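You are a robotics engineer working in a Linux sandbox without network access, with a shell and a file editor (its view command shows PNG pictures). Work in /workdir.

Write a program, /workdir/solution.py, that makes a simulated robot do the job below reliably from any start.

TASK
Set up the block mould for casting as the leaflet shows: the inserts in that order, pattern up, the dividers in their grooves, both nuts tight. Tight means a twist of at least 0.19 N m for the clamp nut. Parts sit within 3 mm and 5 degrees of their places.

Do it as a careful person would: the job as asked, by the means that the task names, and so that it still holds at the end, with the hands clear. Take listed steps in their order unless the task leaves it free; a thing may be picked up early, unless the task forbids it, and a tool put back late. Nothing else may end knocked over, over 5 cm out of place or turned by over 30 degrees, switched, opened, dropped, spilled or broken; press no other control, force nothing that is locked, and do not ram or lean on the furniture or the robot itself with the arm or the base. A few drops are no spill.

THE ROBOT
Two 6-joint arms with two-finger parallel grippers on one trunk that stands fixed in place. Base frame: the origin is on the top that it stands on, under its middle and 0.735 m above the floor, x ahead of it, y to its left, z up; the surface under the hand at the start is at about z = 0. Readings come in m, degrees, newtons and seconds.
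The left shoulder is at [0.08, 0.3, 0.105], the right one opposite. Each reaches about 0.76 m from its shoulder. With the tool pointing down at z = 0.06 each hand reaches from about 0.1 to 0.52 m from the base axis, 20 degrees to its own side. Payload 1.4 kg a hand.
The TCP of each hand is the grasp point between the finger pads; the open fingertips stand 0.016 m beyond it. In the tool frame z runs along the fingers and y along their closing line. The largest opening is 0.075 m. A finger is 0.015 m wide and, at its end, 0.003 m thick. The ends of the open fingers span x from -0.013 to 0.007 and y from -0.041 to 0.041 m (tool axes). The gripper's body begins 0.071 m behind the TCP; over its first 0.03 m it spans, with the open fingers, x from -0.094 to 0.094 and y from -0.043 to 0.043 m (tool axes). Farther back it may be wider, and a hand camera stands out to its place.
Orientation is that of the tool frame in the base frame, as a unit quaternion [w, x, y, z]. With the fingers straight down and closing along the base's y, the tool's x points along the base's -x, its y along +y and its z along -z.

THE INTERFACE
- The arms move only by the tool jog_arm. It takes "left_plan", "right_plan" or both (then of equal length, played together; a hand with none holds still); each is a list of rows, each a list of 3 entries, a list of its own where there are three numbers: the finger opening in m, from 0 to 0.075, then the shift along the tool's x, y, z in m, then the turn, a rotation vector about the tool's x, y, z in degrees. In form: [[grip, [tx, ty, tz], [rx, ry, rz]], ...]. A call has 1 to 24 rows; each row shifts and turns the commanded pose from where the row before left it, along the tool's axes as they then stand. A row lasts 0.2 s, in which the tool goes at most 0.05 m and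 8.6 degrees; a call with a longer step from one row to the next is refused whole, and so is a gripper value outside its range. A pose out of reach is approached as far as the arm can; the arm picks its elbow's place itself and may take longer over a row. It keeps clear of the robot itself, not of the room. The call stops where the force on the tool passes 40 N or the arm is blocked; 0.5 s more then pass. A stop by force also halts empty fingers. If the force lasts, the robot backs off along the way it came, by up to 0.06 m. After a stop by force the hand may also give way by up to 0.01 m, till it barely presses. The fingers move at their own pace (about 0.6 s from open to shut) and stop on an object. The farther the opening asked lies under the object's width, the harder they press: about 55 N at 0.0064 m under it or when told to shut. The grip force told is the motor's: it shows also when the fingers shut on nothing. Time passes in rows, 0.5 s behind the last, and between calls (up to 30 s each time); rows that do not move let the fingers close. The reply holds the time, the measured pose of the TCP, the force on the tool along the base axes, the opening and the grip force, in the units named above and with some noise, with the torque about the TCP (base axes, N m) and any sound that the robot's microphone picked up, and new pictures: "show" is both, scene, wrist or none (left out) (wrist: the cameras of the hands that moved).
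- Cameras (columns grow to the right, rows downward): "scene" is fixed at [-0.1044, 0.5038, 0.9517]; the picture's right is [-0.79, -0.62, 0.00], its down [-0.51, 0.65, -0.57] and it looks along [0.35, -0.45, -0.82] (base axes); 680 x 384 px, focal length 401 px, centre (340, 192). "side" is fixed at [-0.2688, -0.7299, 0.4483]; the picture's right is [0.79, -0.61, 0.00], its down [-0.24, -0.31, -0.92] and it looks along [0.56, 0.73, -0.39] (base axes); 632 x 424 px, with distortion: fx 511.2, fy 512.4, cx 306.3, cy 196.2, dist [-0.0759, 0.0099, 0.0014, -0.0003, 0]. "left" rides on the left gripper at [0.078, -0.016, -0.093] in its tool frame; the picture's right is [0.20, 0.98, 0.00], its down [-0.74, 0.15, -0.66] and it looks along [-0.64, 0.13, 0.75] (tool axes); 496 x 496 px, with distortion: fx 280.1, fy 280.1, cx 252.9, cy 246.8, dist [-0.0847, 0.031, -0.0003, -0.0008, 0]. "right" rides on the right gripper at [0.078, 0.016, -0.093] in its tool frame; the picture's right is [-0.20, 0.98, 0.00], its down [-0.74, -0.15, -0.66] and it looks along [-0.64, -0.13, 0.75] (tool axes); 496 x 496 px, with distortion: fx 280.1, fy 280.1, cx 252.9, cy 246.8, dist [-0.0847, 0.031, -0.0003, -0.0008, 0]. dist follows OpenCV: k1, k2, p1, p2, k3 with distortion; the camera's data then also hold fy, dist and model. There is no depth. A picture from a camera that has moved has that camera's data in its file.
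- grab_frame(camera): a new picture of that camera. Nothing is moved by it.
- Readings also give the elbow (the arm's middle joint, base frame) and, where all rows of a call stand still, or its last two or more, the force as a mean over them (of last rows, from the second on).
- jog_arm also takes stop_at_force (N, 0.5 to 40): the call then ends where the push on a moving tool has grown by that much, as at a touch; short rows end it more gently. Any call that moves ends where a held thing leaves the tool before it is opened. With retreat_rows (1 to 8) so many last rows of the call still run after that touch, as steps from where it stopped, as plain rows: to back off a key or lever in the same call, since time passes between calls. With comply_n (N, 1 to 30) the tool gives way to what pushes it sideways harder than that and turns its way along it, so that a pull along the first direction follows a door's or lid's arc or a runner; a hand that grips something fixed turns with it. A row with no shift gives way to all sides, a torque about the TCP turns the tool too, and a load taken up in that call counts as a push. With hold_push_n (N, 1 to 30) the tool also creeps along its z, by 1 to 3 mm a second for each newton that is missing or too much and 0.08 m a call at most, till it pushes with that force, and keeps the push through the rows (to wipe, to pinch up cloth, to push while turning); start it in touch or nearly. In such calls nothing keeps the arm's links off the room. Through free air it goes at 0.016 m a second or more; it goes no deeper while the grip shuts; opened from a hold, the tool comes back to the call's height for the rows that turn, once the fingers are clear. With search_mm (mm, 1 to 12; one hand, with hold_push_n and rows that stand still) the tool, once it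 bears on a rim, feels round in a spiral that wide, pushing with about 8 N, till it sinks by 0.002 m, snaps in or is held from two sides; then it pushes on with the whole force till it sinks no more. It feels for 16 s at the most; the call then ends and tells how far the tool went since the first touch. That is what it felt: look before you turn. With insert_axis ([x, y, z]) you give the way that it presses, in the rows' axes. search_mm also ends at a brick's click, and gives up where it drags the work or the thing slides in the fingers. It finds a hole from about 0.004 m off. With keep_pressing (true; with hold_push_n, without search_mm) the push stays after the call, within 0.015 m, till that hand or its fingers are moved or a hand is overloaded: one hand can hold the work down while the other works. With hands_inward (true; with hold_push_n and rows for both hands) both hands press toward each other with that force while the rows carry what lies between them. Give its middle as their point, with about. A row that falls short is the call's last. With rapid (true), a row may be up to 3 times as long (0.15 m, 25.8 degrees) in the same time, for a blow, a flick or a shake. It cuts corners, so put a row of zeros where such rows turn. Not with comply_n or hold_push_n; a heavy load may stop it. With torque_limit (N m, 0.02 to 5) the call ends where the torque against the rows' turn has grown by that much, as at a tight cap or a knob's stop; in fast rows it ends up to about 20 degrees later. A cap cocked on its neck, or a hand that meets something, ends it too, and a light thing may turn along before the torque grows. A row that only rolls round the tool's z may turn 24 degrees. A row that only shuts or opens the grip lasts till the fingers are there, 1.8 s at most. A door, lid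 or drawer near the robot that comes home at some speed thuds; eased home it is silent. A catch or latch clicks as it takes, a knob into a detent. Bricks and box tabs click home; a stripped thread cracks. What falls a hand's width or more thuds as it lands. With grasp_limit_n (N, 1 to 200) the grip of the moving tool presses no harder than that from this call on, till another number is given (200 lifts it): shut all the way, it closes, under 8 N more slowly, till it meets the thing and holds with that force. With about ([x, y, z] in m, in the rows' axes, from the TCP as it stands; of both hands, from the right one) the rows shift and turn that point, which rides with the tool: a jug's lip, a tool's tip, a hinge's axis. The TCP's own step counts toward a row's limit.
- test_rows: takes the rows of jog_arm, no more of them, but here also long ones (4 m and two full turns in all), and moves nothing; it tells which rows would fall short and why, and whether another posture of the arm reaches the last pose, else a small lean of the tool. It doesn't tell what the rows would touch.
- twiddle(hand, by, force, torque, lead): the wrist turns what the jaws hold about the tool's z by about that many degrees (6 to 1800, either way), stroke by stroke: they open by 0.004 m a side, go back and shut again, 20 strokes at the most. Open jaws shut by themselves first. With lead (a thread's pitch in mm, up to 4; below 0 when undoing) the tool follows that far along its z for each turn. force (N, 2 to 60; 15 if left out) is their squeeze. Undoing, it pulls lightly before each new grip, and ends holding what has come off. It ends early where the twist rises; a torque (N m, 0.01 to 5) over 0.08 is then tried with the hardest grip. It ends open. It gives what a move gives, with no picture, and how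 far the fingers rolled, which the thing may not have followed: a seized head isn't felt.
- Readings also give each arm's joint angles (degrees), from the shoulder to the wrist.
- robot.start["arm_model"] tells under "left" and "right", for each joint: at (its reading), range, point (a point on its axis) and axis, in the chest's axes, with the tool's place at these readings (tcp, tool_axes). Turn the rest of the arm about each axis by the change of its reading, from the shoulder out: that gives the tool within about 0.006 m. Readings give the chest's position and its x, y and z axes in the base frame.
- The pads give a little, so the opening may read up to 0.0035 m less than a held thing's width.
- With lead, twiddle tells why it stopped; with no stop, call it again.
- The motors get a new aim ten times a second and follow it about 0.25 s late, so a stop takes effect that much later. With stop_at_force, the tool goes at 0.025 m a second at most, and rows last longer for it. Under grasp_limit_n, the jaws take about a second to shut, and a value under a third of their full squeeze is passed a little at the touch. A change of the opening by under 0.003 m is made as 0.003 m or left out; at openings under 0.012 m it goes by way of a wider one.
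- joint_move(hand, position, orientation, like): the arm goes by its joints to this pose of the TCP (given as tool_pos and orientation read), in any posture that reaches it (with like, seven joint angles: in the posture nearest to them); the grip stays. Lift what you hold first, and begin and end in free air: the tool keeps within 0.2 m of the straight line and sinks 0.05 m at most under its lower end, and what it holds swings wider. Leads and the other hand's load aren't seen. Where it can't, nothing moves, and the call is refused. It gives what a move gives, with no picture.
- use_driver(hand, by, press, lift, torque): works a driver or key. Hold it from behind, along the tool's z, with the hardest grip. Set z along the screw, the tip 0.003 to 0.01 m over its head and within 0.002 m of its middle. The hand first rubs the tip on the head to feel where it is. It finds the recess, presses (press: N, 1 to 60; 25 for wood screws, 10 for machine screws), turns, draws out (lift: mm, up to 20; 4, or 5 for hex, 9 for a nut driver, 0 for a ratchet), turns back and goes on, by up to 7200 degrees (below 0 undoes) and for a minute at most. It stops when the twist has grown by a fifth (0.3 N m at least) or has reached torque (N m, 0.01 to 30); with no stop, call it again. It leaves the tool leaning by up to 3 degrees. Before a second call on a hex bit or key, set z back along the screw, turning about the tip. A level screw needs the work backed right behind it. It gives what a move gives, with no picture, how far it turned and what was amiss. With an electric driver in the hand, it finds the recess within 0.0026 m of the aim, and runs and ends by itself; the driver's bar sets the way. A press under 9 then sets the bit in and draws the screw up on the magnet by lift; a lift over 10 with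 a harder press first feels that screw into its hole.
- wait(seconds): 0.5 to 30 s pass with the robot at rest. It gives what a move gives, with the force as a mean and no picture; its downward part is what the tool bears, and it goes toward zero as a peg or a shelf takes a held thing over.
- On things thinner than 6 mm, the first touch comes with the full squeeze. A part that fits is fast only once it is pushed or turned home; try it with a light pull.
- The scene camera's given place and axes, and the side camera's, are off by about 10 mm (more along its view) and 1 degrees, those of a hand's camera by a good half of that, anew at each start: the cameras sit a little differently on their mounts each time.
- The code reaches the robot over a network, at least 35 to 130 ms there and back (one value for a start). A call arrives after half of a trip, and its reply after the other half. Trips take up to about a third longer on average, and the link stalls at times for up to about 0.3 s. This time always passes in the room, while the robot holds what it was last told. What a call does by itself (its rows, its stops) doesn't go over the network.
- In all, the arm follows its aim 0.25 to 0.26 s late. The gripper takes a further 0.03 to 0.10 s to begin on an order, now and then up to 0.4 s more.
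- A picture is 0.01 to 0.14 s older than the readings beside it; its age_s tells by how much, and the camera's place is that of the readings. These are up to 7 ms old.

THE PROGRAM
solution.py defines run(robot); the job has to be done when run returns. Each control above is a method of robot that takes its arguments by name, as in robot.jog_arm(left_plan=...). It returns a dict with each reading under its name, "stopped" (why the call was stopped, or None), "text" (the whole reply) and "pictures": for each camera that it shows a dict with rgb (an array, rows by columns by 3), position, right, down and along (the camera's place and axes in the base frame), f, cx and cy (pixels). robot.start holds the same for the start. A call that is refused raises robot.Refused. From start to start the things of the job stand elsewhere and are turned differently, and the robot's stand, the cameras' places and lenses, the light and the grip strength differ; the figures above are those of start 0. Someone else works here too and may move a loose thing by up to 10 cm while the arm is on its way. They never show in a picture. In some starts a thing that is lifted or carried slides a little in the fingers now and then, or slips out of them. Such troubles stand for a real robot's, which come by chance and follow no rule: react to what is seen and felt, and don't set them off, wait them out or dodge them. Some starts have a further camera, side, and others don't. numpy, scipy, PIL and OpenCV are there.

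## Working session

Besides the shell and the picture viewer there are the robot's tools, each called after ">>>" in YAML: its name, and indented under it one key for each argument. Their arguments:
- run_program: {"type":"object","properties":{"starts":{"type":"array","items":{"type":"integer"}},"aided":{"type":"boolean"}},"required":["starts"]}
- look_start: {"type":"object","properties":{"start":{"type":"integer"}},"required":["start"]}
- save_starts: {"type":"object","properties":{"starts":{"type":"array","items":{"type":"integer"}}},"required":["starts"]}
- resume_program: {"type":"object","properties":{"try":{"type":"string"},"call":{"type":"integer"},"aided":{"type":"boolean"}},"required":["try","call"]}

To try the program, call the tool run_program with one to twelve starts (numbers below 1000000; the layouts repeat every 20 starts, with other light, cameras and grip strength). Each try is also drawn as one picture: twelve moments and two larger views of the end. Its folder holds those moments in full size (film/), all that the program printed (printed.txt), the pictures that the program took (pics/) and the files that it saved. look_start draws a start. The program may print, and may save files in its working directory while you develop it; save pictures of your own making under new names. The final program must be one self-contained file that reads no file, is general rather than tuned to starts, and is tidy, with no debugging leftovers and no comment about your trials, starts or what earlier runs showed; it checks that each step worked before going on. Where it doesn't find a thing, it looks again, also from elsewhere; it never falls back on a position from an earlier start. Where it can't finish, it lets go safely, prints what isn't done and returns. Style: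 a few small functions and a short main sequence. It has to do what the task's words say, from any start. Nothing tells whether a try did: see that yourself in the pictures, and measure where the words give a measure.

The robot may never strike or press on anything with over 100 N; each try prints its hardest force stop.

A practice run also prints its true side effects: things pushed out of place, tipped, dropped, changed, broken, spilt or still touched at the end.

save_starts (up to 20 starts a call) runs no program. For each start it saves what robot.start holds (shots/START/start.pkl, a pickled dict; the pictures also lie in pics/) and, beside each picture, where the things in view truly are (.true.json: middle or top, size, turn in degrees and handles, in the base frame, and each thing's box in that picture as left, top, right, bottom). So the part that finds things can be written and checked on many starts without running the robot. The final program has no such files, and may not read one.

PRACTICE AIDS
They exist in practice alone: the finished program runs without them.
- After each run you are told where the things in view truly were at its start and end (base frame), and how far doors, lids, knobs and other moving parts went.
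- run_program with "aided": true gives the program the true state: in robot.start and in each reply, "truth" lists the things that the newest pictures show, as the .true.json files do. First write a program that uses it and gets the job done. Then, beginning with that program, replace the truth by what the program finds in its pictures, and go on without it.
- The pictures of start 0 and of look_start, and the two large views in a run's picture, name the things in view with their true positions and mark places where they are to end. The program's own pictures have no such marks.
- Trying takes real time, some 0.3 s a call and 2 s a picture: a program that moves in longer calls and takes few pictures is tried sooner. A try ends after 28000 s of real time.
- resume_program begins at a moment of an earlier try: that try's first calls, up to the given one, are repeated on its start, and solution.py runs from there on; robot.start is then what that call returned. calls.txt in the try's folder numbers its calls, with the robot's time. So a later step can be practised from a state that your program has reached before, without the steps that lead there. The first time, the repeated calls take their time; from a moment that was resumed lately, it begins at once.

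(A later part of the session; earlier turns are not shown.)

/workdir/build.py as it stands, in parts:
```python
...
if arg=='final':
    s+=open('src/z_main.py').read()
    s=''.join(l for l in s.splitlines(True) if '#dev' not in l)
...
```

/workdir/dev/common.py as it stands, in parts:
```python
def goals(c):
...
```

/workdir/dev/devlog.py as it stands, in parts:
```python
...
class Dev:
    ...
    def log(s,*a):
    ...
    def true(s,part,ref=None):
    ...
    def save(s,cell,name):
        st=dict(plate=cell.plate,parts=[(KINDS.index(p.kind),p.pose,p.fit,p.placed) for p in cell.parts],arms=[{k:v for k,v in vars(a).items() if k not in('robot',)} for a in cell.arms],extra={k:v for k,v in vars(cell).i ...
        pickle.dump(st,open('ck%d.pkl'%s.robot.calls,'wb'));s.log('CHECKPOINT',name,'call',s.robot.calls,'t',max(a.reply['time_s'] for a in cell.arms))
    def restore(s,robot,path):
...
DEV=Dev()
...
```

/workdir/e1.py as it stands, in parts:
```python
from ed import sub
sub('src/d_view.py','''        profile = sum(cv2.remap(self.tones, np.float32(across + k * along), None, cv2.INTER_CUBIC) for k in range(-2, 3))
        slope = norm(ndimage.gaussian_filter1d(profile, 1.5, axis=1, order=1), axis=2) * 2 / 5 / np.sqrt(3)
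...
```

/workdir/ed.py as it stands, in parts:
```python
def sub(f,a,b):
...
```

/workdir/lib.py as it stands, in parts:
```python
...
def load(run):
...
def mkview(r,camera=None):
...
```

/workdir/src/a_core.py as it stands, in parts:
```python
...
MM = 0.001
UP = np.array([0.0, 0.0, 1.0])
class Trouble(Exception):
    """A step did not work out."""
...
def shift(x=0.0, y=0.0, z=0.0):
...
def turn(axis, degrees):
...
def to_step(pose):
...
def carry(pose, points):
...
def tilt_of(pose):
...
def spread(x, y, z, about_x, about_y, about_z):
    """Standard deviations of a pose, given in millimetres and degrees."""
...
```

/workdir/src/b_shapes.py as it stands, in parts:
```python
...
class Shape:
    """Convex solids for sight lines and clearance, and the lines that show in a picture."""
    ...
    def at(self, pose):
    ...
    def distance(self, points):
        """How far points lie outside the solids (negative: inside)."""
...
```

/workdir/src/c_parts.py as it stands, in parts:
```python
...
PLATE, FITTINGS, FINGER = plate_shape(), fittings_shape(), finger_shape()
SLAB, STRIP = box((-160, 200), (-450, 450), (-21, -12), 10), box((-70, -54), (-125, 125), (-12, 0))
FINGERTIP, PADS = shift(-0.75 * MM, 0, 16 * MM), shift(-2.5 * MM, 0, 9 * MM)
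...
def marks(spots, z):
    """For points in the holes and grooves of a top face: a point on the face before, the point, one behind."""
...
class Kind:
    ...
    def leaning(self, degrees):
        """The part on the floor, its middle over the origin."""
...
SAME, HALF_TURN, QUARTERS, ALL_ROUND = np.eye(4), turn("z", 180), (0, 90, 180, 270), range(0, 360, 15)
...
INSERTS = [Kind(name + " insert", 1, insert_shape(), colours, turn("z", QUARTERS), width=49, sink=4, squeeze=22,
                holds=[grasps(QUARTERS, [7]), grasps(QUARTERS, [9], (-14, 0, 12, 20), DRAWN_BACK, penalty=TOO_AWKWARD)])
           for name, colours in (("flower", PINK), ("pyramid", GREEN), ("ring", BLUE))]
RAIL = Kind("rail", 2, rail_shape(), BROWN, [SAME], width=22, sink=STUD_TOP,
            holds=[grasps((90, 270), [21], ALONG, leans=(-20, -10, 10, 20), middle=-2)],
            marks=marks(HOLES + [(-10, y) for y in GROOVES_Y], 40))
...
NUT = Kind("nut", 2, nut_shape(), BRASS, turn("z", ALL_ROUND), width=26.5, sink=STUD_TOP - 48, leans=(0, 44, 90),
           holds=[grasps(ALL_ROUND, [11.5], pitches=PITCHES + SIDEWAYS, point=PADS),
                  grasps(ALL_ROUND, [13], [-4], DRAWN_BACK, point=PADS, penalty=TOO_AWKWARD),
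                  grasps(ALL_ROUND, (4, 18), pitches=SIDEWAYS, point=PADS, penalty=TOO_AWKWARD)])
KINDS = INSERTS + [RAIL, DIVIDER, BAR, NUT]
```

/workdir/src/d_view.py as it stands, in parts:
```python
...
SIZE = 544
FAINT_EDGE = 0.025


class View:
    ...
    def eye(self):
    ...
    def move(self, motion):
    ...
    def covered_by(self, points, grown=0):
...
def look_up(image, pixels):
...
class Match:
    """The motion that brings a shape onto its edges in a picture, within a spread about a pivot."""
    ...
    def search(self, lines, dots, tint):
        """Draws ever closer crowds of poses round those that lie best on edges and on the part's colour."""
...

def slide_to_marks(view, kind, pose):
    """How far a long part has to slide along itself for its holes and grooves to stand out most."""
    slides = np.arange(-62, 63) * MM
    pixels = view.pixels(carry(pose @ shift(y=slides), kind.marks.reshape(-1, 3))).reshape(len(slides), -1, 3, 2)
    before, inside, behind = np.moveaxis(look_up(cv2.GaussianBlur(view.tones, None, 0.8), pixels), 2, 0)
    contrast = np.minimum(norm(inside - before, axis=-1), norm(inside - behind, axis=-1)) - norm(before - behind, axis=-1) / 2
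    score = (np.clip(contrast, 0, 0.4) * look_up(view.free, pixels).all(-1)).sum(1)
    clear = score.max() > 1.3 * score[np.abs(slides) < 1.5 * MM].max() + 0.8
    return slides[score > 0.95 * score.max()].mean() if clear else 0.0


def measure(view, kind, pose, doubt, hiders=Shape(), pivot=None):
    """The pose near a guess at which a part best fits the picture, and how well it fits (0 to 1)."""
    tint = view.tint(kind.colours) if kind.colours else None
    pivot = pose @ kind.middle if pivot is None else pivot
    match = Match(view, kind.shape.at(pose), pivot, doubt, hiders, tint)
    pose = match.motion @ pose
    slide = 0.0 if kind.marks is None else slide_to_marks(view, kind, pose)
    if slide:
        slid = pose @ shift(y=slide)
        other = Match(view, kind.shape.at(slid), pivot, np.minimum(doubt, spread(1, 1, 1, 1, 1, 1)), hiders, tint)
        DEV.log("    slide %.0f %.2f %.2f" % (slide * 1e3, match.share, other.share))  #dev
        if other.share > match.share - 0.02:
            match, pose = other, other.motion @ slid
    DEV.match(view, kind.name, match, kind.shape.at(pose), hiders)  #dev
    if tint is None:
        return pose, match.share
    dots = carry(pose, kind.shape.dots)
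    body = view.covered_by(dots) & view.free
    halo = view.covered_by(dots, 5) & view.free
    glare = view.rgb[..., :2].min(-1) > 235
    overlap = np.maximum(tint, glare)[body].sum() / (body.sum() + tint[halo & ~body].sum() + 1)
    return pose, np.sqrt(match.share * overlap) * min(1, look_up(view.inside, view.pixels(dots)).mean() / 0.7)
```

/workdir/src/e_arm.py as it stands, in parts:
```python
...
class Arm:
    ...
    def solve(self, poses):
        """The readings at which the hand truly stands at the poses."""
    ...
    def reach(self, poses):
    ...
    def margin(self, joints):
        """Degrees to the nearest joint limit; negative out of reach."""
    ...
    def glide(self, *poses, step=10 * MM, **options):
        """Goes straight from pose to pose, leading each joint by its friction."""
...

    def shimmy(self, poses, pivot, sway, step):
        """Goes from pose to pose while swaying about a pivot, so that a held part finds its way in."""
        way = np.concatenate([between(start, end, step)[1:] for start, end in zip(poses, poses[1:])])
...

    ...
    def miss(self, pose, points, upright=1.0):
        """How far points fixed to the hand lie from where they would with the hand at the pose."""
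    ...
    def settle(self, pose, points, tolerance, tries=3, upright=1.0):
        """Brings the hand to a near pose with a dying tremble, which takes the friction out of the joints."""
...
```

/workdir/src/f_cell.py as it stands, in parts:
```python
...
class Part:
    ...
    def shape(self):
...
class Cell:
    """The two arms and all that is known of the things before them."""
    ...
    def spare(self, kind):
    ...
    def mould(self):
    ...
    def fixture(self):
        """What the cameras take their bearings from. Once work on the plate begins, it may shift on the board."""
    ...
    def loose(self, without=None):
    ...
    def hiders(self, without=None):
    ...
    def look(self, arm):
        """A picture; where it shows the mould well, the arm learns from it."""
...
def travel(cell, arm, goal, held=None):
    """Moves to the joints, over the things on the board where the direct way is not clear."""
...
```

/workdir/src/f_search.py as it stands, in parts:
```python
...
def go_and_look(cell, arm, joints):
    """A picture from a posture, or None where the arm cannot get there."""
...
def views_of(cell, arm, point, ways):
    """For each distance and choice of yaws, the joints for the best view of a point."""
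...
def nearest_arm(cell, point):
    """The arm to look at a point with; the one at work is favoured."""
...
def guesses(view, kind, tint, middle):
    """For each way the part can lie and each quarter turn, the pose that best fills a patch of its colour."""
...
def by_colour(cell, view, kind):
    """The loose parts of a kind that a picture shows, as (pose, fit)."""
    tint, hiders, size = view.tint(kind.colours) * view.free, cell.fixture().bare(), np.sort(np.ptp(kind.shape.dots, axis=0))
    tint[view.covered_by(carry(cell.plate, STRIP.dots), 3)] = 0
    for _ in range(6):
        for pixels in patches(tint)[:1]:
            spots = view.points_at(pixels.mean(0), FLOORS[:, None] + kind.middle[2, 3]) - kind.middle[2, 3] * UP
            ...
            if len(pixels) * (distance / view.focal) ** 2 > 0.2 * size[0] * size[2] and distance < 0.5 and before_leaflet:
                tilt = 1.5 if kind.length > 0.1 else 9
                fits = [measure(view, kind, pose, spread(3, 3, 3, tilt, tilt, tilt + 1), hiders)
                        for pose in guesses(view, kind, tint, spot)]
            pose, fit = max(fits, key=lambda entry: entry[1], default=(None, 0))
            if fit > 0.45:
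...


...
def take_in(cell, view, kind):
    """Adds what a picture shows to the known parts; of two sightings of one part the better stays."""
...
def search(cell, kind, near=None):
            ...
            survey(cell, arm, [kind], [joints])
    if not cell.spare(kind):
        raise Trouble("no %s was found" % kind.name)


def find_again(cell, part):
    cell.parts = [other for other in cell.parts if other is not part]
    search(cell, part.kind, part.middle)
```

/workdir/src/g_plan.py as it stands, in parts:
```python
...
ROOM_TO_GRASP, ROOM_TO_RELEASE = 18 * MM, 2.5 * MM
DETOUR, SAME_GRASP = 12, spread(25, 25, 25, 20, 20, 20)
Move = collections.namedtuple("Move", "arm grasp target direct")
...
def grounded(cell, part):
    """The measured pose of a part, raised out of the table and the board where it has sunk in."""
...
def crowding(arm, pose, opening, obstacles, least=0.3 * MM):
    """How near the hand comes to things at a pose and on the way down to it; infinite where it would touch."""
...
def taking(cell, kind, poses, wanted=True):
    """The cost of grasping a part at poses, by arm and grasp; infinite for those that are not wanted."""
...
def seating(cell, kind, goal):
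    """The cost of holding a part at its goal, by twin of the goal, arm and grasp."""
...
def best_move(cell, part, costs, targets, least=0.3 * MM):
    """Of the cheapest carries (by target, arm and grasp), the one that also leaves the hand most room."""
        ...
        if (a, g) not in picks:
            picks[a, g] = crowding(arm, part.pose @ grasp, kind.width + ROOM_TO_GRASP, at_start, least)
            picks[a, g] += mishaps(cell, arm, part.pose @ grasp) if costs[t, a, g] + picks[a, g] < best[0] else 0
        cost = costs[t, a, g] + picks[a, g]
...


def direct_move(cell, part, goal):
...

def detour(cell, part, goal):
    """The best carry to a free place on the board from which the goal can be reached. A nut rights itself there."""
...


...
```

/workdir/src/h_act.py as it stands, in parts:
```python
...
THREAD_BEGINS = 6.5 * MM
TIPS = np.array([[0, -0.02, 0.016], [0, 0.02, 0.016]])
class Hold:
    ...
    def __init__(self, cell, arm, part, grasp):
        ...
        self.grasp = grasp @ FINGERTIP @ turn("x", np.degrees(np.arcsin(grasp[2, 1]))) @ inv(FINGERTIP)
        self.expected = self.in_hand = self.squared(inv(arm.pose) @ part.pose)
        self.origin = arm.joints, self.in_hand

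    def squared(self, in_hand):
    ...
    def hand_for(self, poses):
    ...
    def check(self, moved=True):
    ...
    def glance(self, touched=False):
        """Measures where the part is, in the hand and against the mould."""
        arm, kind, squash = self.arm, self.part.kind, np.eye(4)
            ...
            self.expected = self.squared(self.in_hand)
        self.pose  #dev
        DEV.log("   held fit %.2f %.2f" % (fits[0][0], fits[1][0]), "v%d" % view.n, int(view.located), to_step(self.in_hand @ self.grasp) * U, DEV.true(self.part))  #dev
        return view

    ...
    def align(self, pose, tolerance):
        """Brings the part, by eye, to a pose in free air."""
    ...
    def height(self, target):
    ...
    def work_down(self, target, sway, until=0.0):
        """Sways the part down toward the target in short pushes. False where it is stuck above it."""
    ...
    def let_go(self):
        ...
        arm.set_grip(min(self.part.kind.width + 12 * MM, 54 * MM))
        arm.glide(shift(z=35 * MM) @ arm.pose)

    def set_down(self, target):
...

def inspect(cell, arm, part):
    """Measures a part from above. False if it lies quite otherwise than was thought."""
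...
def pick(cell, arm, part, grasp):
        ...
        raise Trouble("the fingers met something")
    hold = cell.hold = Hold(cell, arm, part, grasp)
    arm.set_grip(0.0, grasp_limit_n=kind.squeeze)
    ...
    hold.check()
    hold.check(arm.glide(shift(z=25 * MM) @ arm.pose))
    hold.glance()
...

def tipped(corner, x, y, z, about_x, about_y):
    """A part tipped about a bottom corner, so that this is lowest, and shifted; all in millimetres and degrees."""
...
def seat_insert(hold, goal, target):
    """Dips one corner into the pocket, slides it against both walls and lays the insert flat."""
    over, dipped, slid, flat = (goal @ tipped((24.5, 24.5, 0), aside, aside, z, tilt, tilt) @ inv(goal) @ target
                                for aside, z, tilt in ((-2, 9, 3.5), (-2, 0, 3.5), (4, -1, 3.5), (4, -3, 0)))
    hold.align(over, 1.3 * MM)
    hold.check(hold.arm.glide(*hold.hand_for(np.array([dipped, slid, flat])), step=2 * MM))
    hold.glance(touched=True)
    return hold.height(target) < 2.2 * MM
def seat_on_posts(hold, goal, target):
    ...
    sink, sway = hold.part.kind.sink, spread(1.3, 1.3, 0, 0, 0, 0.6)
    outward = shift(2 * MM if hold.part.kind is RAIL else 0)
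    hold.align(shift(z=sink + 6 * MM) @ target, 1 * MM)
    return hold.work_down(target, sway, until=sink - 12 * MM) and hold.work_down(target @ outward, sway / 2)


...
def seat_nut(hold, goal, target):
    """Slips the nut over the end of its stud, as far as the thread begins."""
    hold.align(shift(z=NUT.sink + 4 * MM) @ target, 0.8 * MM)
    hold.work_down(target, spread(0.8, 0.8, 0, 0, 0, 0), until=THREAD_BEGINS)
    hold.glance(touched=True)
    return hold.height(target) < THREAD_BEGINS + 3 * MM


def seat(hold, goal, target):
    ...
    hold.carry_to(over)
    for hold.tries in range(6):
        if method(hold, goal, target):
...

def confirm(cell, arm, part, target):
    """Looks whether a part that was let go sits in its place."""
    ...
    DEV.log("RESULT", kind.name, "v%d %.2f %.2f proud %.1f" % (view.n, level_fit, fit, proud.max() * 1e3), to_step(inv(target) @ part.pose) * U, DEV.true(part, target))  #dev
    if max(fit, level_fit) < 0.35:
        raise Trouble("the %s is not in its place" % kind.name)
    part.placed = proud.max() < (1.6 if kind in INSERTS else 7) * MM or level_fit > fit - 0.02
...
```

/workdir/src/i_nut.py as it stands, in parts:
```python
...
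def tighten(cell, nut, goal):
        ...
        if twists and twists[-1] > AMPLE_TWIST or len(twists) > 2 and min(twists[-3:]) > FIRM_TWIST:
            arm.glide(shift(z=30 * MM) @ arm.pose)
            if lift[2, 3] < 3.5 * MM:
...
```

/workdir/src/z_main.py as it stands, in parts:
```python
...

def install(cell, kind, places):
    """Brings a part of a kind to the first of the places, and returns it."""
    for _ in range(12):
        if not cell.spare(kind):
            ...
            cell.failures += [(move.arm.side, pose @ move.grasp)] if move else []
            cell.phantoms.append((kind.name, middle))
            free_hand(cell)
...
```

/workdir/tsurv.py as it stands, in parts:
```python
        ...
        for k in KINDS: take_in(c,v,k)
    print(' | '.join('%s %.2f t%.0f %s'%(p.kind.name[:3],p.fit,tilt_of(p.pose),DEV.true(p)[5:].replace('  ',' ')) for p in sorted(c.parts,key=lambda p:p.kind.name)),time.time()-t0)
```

```bash
cd /workdir; cat > e2.py <<'E'
from ed import sub
s=open('src/d_view.py').read()
a=s.index('def slide_to_marks');b=s.index('    DEV.match(view, kind.name, match')
s=s[:a]+'''def by_marks(view, kind, pose, may_turn):
    """A long part slid along itself, or turned round, where its holes and grooves clearly stand out more so."""
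    slides = shift(y=np.arange(-62, 63) * MM)
    poses = np.concatenate([pose @ slides] + [pose @ kind.middle @ HALF_TURN @ inv(kind.middle) @ slides] * may_turn)
    pixels = view.pixels(carry(poses, kind.marks.reshape(-1, 3))).reshape(len(poses), -1, 3, 2)
    before, inside, behind = np.moveaxis(look_up(cv2.GaussianBlur(view.tones, None, 0.8), pixels), 2, 0)
    contrast = np.minimum(norm(inside - before, axis=-1), norm(inside - behind, axis=-1)) - norm(before - behind, axis=-1) / 2
    score = (np.clip(contrast, 0, 0.4) * look_up(view.free, pixels).all(-1)).sum(1)
    score[len(slides):] *= 0.65
    best = np.flatnonzero(score >= 0.95 * score.max())
    return poses[best[len(best) // 2]] if score.max() > 1.3 * score[61:64].max() + 0.8 else None


def turned_round(before, after):
    return before[:3, 0] @ after[:3, 0] < 0


def measure(view, kind, pose, doubt, hiders=Shape(), pads=None):
    """The pose near a guess at which a part best fits the picture, and how well it fits (0 to 1)."""
    tint = view.tint(kind.colours) if kind.colours else None
    pivot = pose @ kind.middle if pads is None else pads
    match = Match(view, kind.shape.at(pose), pivot, doubt, hiders, tint)
    pose = match.motion @ pose
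    slid = None if kind.marks is None else by_marks(view, kind, pose, may_turn=pads is None)
    if slid is not None:
        other = Match(view, kind.shape.at(slid), pivot, np.minimum(doubt, spread(1, 1, 1, 1, 1, 1)), hiders, tint)
        DEV.log("    slide", to_step(inv(pose) @ slid) * U, "%.2f %.2f" % (match.share, other.share))  #dev
        if other.share > match.share - (0.12 if turned_round(pose, slid) else 0.02):
            match, pose = other, other.motion @ slid
'''+s[b:]
s+='''

def at_best_depth(view, kind, pose, hiders):
    """Tries a small part nearer and farther along the line of sight, where a search is most easily misled."""
    sight = (pose[:3, 3] - view.eye) / norm(pose[:3, 3] - view.eye)
    fits = [measure(view, kind, shift(*sight * depth * MM) @ pose, spread(0.8, 0.8, 0.8, 2, 2, 1), hiders) for depth in DEPTHS]
    return fits[np.argmax([fit - 0.002 * abs(depth) for (_, fit), depth in zip(fits, DEPTHS)])]
'''
s=s.replace("FAINT_EDGE = 0.025\n","FAINT_EDGE = 0.025\nDEPTHS = range(-16, 17, 4)\n")
open('src/d_view.py','w').write(s)

sub('src/c_parts.py','(-14, 0, 12, 20)','(-14, 0, 7, 14)')
sub('src/e_arm.py','''    def shimmy(self''','''    def rise(self, height):
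        """Goes straight up by a height, or as much of it as is within reach."""
        poses = shift(z=np.linspace(0, height, 8)[1:]) @ self.pose
        within = np.logical_and.accumulate(self.margin(self.solve(poses)) > -2)
        return not within.any() or self.glide(poses[within][-1])

    def shimmy(self''')
sub('src/f_search.py','''                tilt = 1.5 if kind.length > 0.1 else 9
                fits = [measure(view, kind, pose, spread(3, 3, 3, tilt, tilt, tilt + 1), hiders)
                        for pose in guesses(view, kind, tint, spot)]
''','''                fits = [measure(view, kind, pose, spread(3, 3, 3, *angles), hiders)
                        for pose, angles in zip(guesses(view, kind, tint, spot), itertools.cycle(doubts))]
''')
sub('src/f_search.py','''    tint[view.covered_by(carry(cell.plate, STRIP.dots), 3)] = 0
''','''    tint[view.covered_by(carry(cell.plate, STRIP.dots), 3)] = 0
    doubts = [(1.5, 1.5, 2.5)] if kind.length > 0.1 else [(2, 2, 10), (9, 9, 10)]
''')
sub('src/f_search.py','''    if not cell.spare(kind):
        raise Trouble("no %s was found" % kind.name)
''','''    if not cell.spare(kind) and cell.phantoms:
        cell.phantoms = []
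        search(cell, kind, near)
    if not cell.spare(kind):
        raise Trouble("no %s was found" % kind.name)
''')

f='src/h_act.py'
sub(f,'''        self.expected = self.in_hand = self.squared(inv(arm.pose) @ part.pose)
        self.origin = arm.joints, self.in_hand
''','''        self.in_hand = self.squared(inv(arm.pose) @ part.pose)
        self.expected, self.origin = [self.in_hand], (arm.joints, self.in_hand)
''')
s=open(f).read()
a=s.index('        """Measures where the part is, in the hand');b=s.index('        self.pose  #dev')
s=s[:a]+'''        """Measures where the part is, in the hand and against the mould. That it has slid takes a clearly better fit."""
        arm, kind, squash = self.arm, self.part.kind, np.eye(4)
        self.part.pose, view = self.pose, self.cell.look(arm)
        if kind in INSERTS:
            closing = self.in_hand[1, :3]
            squash[:3, :3] += ((arm.opening + 0.7 * MM) / kind.width - 1) * np.outer(closing, closing)
        starts = [(in_hand, 1.2, 4 if touched else 1.2) for in_hand in self.expected] + [(self.expected[-1], 5, 7)]
        fits = [measure(view, kind, arm.pose @ in_hand @ squash, spread(slide, 0.25, slide * 0.7, 0.3, pivot, 0.3),
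                        self.cell.hiders(self.part), arm.pose @ PADS) for in_hand, slide, pivot in starts]
        best = np.argmax([fit * 0.9 ** index for index, (_, fit) in enumerate(fits)])
        self.in_hand = inv(arm.pose) @ fits[best][0] @ inv(squash)
        if best or touched:
            self.expected[min(best, 1):] = [self.squared(self.in_hand)]
'''+s[b:]
s=s.replace('''% (fits[0][0], fits[1][0]), "v%d" % view.n,''','''% (fits[best][1], fits[-1][1]), "v%d" % view.n, "b%d/%d" % (best, len(fits)),''')
open(f,'w').write(s)
sub(f,'''        arm.glide(shift(z=35 * MM) @ arm.pose)
''','''        arm.rise(35 * MM)
''')
s=open(f).read()
a=s.index('def inspect(');b=s.index('    hold = cell.hold = Hold')
s=s[:a]+'''def remeasure(view, part, doubts, hiders):
    pose, fit = max((measure(view, part.kind, part.pose, doubt, hiders) for doubt in doubts), key=lambda entry: entry[1])
    return at_best_depth(view, NUT, pose, hiders) if part.kind is NUT else (pose, fit)


def inspect(cell, arm, part, close):
    """Measures a part from above, or once more from close by. False if it lies quite otherwise than was thought."""
    kind, view, before = part.kind, cell.look(arm), part.pose
    tilt = 0.7 if kind.length > 0.055 else 5
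    doubts = [spread(2, 2, 1.5, tilt / 2, tilt / 2, 1)] if close else [spread(s, s, 2.5, tilt, tilt, 2.5) for s in (3, 8)]
    pose, fit = remeasure(view, part, doubts, cell.hiders(part))
    rivals = [entry for entry in (by_colour(cell, view, kind) if kind.colours and not close else ())
              if kind.shape.at(entry[0]).distance(part.middle) < 12 * MM]
    rival, rival_fit = max(rivals, key=lambda entry: entry[1], default=(None, 0))
    DEV.log("  %s v%d fit %.2f" % ("pick" if close else "inspect", view.n, fit), np.array([entry[1] for entry in rivals]), "tilt %.0f" % tilt_of(pose), (to_step(inv(part.pose) @ pose) * U).round(), DEV.true(Part(kind, pose)))  #dev
    if max(fit, rival_fit) < 0.5:
        raise Trouble("the %s is not where it was" % kind.name)
    part.pose = pose if fit > rival_fit - 0.06 else rival
    return part.pose is pose and not turned_round(before, pose)


def pick(cell, arm, part, grasp):
    """Takes a part and lifts it. None if a close look calls for another grasp."""
    kind = part.kind

    def above(clearance):
        hand = part.pose @ grasp
        return shift(z=part.shape.dots[:, 2].max() + clearance - (hand @ FINGERTIP)[2, 3]) @ hand

    arm.grip, arm.fix = kind.width + ROOM_TO_GRASP, np.eye(4)
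    travel(cell, arm, arm.reach(above(26 * MM)))
    if not inspect(cell, arm, part, close=False):
        return None
    arm.glide(above(8 * MM))
    arm.settle(above(8 * MM), TIPS, 4.5 * MM, 2)
    if not inspect(cell, arm, part, close=True):
        return None
    target = part.pose @ grasp
    if arm.miss(above(8 * MM), TIPS, 0) > 3 * MM:
        arm.glide(above(8 * MM))
    if arm.glide(target):
        arm.settle(target, TIPS, 1.8 * MM, 2)
    if 4 * MM < arm.miss(target, TIPS) < 8 * MM:
        arm.settle(target, TIPS, 3 * MM, 2)
    if arm.miss(target, TIPS) > 5 * MM:
        raise Trouble("the fingers met something")
'''+s[b:]
open(f,'w').write(s)
sub(f,'hold.check(arm.glide(shift(z=25 * MM) @ arm.pose))','hold.check(arm.rise(25 * MM))')
sub(f,'''    over, dipped, slid, flat = (goal @ tipped((24.5, 24.5, 0), aside, aside, z, tilt, tilt) @ inv(goal) @ target
                                for aside, z, tilt in ((-2, 9, 3.5), (-2, 0, 3.5), (4, -1, 3.5), (4, -3, 0)))
    hold.align(over, 1.3 * MM)
    hold.check(hold.arm.glide(*hold.hand_for(np.array([dipped, slid, flat])), step=2 * MM))
''','''    stages = (-2, 9, 3.5), (-2, 0, 3.5), (4, -1, 3.5), (4, -3, 0), (1, -5 - hold.tries, 0)
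    over, *way = (goal @ tipped((24.5, 24.5, 0), aside, aside, z, tilt, tilt) @ inv(goal) @ target for aside, z, tilt in stages)
    hold.align(over, 1.3 * MM)
    hold.check(hold.arm.glide(*hold.hand_for(np.array(way)), step=2 * MM))
''')
sub(f,'''    outward = shift(2 * MM if hold.part.kind is RAIL else 0)
    hold.align(shift(z=sink + 6 * MM) @ target, 1 * MM)
    return hold.work_down(target, sway, until=sink - 12 * MM) and hold.work_down(target @ outward, sway / 2)
''','''    aim, outward = NUDGES[hold.tries] @ target, shift(2.5 * MM) @ turn("y", -1.2) if hold.part.kind is RAIL else SAME
    hold.align(shift(z=sink + 6 * MM) @ aim, 1 * MM)
    return hold.work_down(aim, sway, until=sink - 12 * MM) and hold.work_down(target @ outward, spread(0.7, 0.7, 0, 0, 0.4, 0.3))
''')
sub(f,'''    hold.align(shift(z=NUT.sink + 4 * MM) @ target, 0.8 * MM)
    hold.work_down(target, spread(0.8, 0.8, 0, 0, 0, 0), until=THREAD_BEGINS)
    hold.glance(touched=True)
    return hold.height(target) < THREAD_BEGINS + 3 * MM
''','''    aim = NUDGES[hold.tries] @ target
    hold.align(shift(z=NUT.sink + 4 * MM) @ aim, 0.8 * MM)
    hold.work_down(aim, spread(0.8, 0.8, 0, 0, 0, 0), until=THREAD_BEGINS)
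    caught = hold.height(target) > THREAD_BEGINS - 4 * MM
    hold.glance(touched=True)
    DEV.log("  nut", caught, to_step(inv(target) @ hold.pose) * U)  #dev
    return caught and hold.height(target) < THREAD_BEGINS + 3 * MM and norm((hold.pose - target)[:2, 3]) < 4 * MM
''')
sub(f,'''def tipped(corner''','''NUDGES = shift(*np.transpose([(0, 0), (-1.7, 0), (0, -1.7), (0, 1.7), (1.7, 0), (-3, 0)]) * MM)  # the aims, try by try


def tipped(corner''')
sub(f,"for hold.tries in range(6):","for hold.tries in range(len(NUDGES)):")
sub(f,'def confirm(cell, arm, part, target):','def confirm(cell, arm, part, target, least=0.35):')
sub(f,'''    if max(fit, level_fit) < 0.35:
''','''    if max(fit, level_fit) < least or turned_round(target, level):
''')
sub('src/i_nut.py','arm.glide(shift(z=30 * MM) @ arm.pose)','arm.rise(30 * MM)')

f='src/g_plan.py'
s=open(f).read()
a=s.index('def detour(')
s=s[:a]+'''def detour(cell, part, goal=None, away_from=None, least=0.3 * MM):
    """The best carry to a free place on the board from which a goal can be reached. A nut rights itself there."""
    kind, taken = part.kind, cell.loose(part) + PLATE.at(cell.plate) + FITTINGS.at(cell.board)
    first, costs, targets = taking(cell, kind, part.pose), [], []
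    last = np.broadcast_to(kind.awkward, first.shape) if goal is None else seating(cell, kind, goal).min(0)
    for x, y, yaw in itertools.product(range(-120, 161, 40), range(-360, 361, 60), range(0, 360, 30)):
        spot = cell.board @ shift(x * MM, y * MM, -12 * MM) @ turn("z", yaw)
        footprint = carry(spot, carry(kind.rests[0], kind.shape.dots[::3]) * [1, 1, 0])
        on_board = SLAB.distance(carry(inv(cell.board), footprint) - 4 * MM * UP).max() < 0
        out_of_the_way = away_from is None or norm(footprint - away_from.middle, axis=1).min() > 0.16
        if on_board and out_of_the_way and taken.distance(footprint + 4 * MM * UP).min() > 22 * MM:
            onward = (taking(cell, kind, spot @ kind.rests[0], last < np.inf) + last).min()
            for lean in (0, 22, -22, 90) if kind is NUT and tilt_of(part.pose) > 30 else (0,):
                targets.append(spot @ kind.leaning(lean))
                there = taking(cell, kind, targets[-1], first < np.inf)
                costs.append(first + there + kind.awkward / 2 + onward + DETOUR * (lean == 90))
    return best_move(cell, part, np.reshape(costs, (-1,) + first.shape), targets, least)


def plans(cell, parts, goal):
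    """What can be done, the best first: seat a part, move it, move its nearest neighbour away, or squeeze past that."""
    yield from ((part, True, direct_move(cell, part, goal)) for part in parts)
    yield from ((part, False, detour(cell, part, goal)) for part in parts)
    for part in parts:
        others = [other for other in cell.parts if other is not part and not other.placed]
        other = min(others, key=lambda other: norm(other.shape.dots - part.middle, axis=1).min(), default=None)
        if other and norm(other.shape.dots - part.middle, axis=1).min() < 0.12:
            other.pose = grounded(cell, other)
            yield other, False, detour(cell, other, away_from=part)
    yield from ((part, False, detour(cell, part, goal, least=-7 * MM)) for part in parts)


def choose(cell, kind, goals):
    """A part and a move for the first of the goals; if possible, such that the other parts fit the other goals."""
    parts = cell.spare(kind)
    for part in parts:
        part.pose = grounded(cell, part)
    costs = [[min(DETOUR, (taking(cell, kind, part.pose) + seating(cell, kind, goal)).min()) for part in parts]
             for goal in goals[:len(parts)]]
    parts.insert(0, parts.pop(linear_sum_assignment(costs)[1][0]))
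    for part, direct, (_, arm, grasp, target) in plans(cell, parts, goals[0]):
        if arm:
            return part, Move(arm, grasp, target, direct)
    return parts[0], None
'''
open(f,'w').write(s)
sub(f,'''            picks[a, g] = crowding(arm, part.pose @ grasp, kind.width + ROOM_TO_GRASP, at_start, least)
''','''            picks[a, g] = max(crowding(arm, part.pose @ grasp, kind.width + ROOM_TO_GRASP, at_start, least),
                              crowding(arm, part.pose @ grasp, kind.width, at_end, least))
''')

f='src/z_main.py'
sub(f,'''def install(cell''','''def dropped_in(cell, part, goal):
    """Looks whether a part that was lost over its place has come to sit in it."""
    middle = (goal @ part.kind.middle)[:3, 3]
    if norm((part.middle - middle)[:2]) < 15 * MM:
        arm = nearest_arm(cell, middle)
        for joints in views_of(cell, arm, middle, [(0.18, (0, 30, -30))]):
            with contextlib.suppress(Trouble):
                go_and_look(cell, arm, joints) and confirm(cell, arm, part, goal, least=0.55)
    return part.placed


def install(cell''')
sub(f,'''            find_again(cell, part)
        if part.placed''','''            if not (part.kind is kind and dropped_in(cell, part, goals[0])):
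                find_again(cell, part)
        if part.placed''')
sub(f,"cell.phantoms.append((kind.name, middle))","cell.phantoms.append((part.kind.name, middle))")
sub(f,"    for _ in range(12):","    for _ in range(15):")
E
python3 e2.py && python3 build.py && sed -n '/^def run/,$p' src/z_main.py | head -3
```

```text
1769 lines
def run(robot):
    cell, steps = Cell(robot), list(STEPS)
    try:
```

```bash
cd /workdir; cat > off.py <<'E'
from lib import *
import re
DEV.quiet=True
out=[]
DEV.log=lambda *a:out.append(' '.join(str(x) for x in a))
def setup(r,keep=True):
    c=Cell.__new__(Cell);c.plate=c.board=r['plate'];c.parts=[];c.phantoms=[];c.stands=[];DEV.cell=c;DEV.truth=r['truth'];DEV.base=r['base']
    for k,p,pl in r['parts'] if keep else (): c.parts.append(Part(KINDS[k],p));c.parts[-1].placed=pl
    return c
def located(c,r):
    v=mkview(r)
    if look_up(v.inside, v.pixels(carry(c.plate, PLATE.dots))).mean() > 0.3:
        m=Match(v,c.fixture(),r['pose'],spread(3,3,3,1,1,1),c.loose())
        if m.share>.5 and m.count>80 and m.doubt[:3].max()<1.5*MM: v.move(inv(m.motion))
    return v
E
cat > t10.py <<'E'
from off import *
for run,n,kind in (('028_start24',123,NUT),('028_start25',77,RAIL),('028_start37',44,INSERTS[2]),('028_start39',90,INSERTS[2]),('028_start24',159,NUT),('028_start24',162,NUT)):
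    r=load(run)[n];c=setup(r);v=located(c,r);c.look=lambda arm:v
    part=min(c.spare(kind),key=lambda p:norm(p.middle-r['pose'][:3,3]));t=time.time();out.clear()
    try: s=inspect(c,None,part,False)
    except Trouble as e: s=e
    print(run,s,'%.1fs'%(time.time()-t),out[-1][:120],'->','tilt %.0f'%tilt_of(part.pose),DEV.true(part))
E
python3 t10.py; cat > t11.py <<'E'
from off import *
for run in sys.argv[1:]:
    R=load(run);L=open('runs/%s/log.txt'%run).read();L=L[:L.index('CHECKPOINT')]
    ns=sorted({int(x) for x in re.findall(r'seen v(\d+)',L)});c=setup(R[ns[0]],False);t=time.time()
    for n in ns:
        v=located(c,R[n])
        for k in KINDS: take_in(c,v,k)
    DEV.truth=pickle.load(open('runs/%s/truth.pkl'%run,'rb'))
    bad=[]
    for p in c.parts:
        s=DEV.true(p)
        if '[' not in s: bad.append(p.kind.name+' ?');continue
        e=np.array([float(x) for x in s[6:s.index(']')].split()]);dy=float(s.split()[-1]) if 'dyaw' in s else 0
        if norm(e)>22 or abs(dy)>6 or abs(tilt_of(p.pose)-int(s.split('tilt ')[1].split()[0]))>8: bad.append('%s %.2f t%.0f %s'%(p.kind.name,p.fit,tilt_of(p.pose),s))
    print(run,len(c.parts),'%.0fs'%(time.time()-t),bad)
E
python3 t11.py 028_start{16,23,24,25,29,30} > o1.txt & python3 t11.py 028_start{33,34,37,38,39,40} > o2.txt; wait; cat o1.txt o2.txt
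```

```text
028_start24 True 2.9s   inspect v123 fit 0.70 [0.65] tilt 3 [-5.  5.  2.  2. -0.  0.] TRUE [-8.9  3.5  4.4] tilt 0 -> tilt 3 TRUE [-8.9  3.5  4.4] tilt 0
028_start25 False 2.5s   inspect v77 fit 0.73 [0.73] tilt 2 [ -3.   7.  -4.   4.   0. 180.] TRUE [ 2.9 -8.2  2.5] tilt 0 dyaw -0.4 -> tilt 2 TRUE [ 2.9 -8.2  2.5] tilt 0 dyaw -0.4
028_start37 True 1.2s   inspect v44 fit 0.81 [0.86] tilt 19 [-0. -1. -6. -0. -2. -2.] TRUE [ 7.5 -8.9 -3.1] tilt 0 dyaw 0.0 -> tilt 19 TRUE [ 7.5 -8.9 -3.1] tilt 0 dyaw 0.0
028_start39 False 1.0s   inspect v90 fit 0.72 [0.93] tilt 15 [ 0. -0. -1. -0. -1. -1.] TRUE [-1.6 -0.7  0.9] tilt 0 dyaw -1.1 -> tilt 0 TRUE [-0.6 -0.4  0.9] tilt 0 dyaw 0.2
028_start24 the nut is not where it was 1.7s   inspect v159 fit 0.44 [] tilt 90 [-1.  1.  0.  2. -0.  0.] TRUE [ 0.  -0.1 -0.5] tilt 90 -> tilt 90 TRUE [-0.8 -0.5  0. ] tilt 90
028_start24 the nut is not where it was 1.5s   inspect v162 fit 0.41 [] tilt 96 [ 2.  0. -4. -1. -2.  0.] TRUE [-5.5  5.   2.3] tilt 90 -> tilt 98 TRUE [-2.3  2.3  1.2] tilt 90
028_start16 13 42s []
028_start23 13 43s []
028_start24 13 37s []
028_start25 13 40s []
028_start29 13 39s []
028_start30 13 45s []
028_start33 13 39s []
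028_start34 13 36s ['pyramid insert 0.67 t24 TRUE [-2.7  5.3  3.7] tilt 12 dyaw -7.7']
028_start37 13 42s []
028_start38 13 43s []
028_start39 13 41s ['rail 0.39 t1 TRUE [ 24.9 -31.   -2.6] tilt 0 dyaw 175.7']
028_start40 13 45s ['nut 0.69 t11 TRUE [23.2 -2.7  6.9] tilt 14']
```

```bash
cd /workdir; ls; wc -l src/*; ls runs | tail -20
```

```text
Ts.pkl
bak
build.py
cal.pkl
db.pkl
dev
e1.py
e2.py
ed.py
fit0.py
geo.py
hb.py
hbv.py
lg.sh
lib.py
mk.py
mont.py
nc.py
nd.py
o1.txt
o2.txt
off.py
ov.py
pics
rs.py
runs
shots
solution.py
src
st.py
start0
t.py
t10.py
t11.py
t2.py
t3.py
t8.py
t9.py
tb2.py
tb3.py
tb4.py
tbias.py
tc.py
tfind.py
tm.py
tpl.py
tplan.py
tr1.py
treach.py
truth.py
tsurv.py
v
z1.py
   85 src/a_core.py
   96 src/b_shapes.py
   34 src/c_links.py
  143 src/c_parts.py
  222 src/d_view.py
  190 src/e_arm.py
  152 src/f_cell.py
  196 src/f_search.py
  119 src/g_plan.py
  253 src/h_act.py
   75 src/i_nut.py
  128 src/z_main.py
 1693 total
025_start15
025_start16
025_start2
025_start6
025_start7
025_start8
026_start14
027_start6
028_start16
028_start23
028_start24
028_start25
028_start29
028_start30
028_start33
028_start34
028_start37
028_start38
028_start39
028_start40
```

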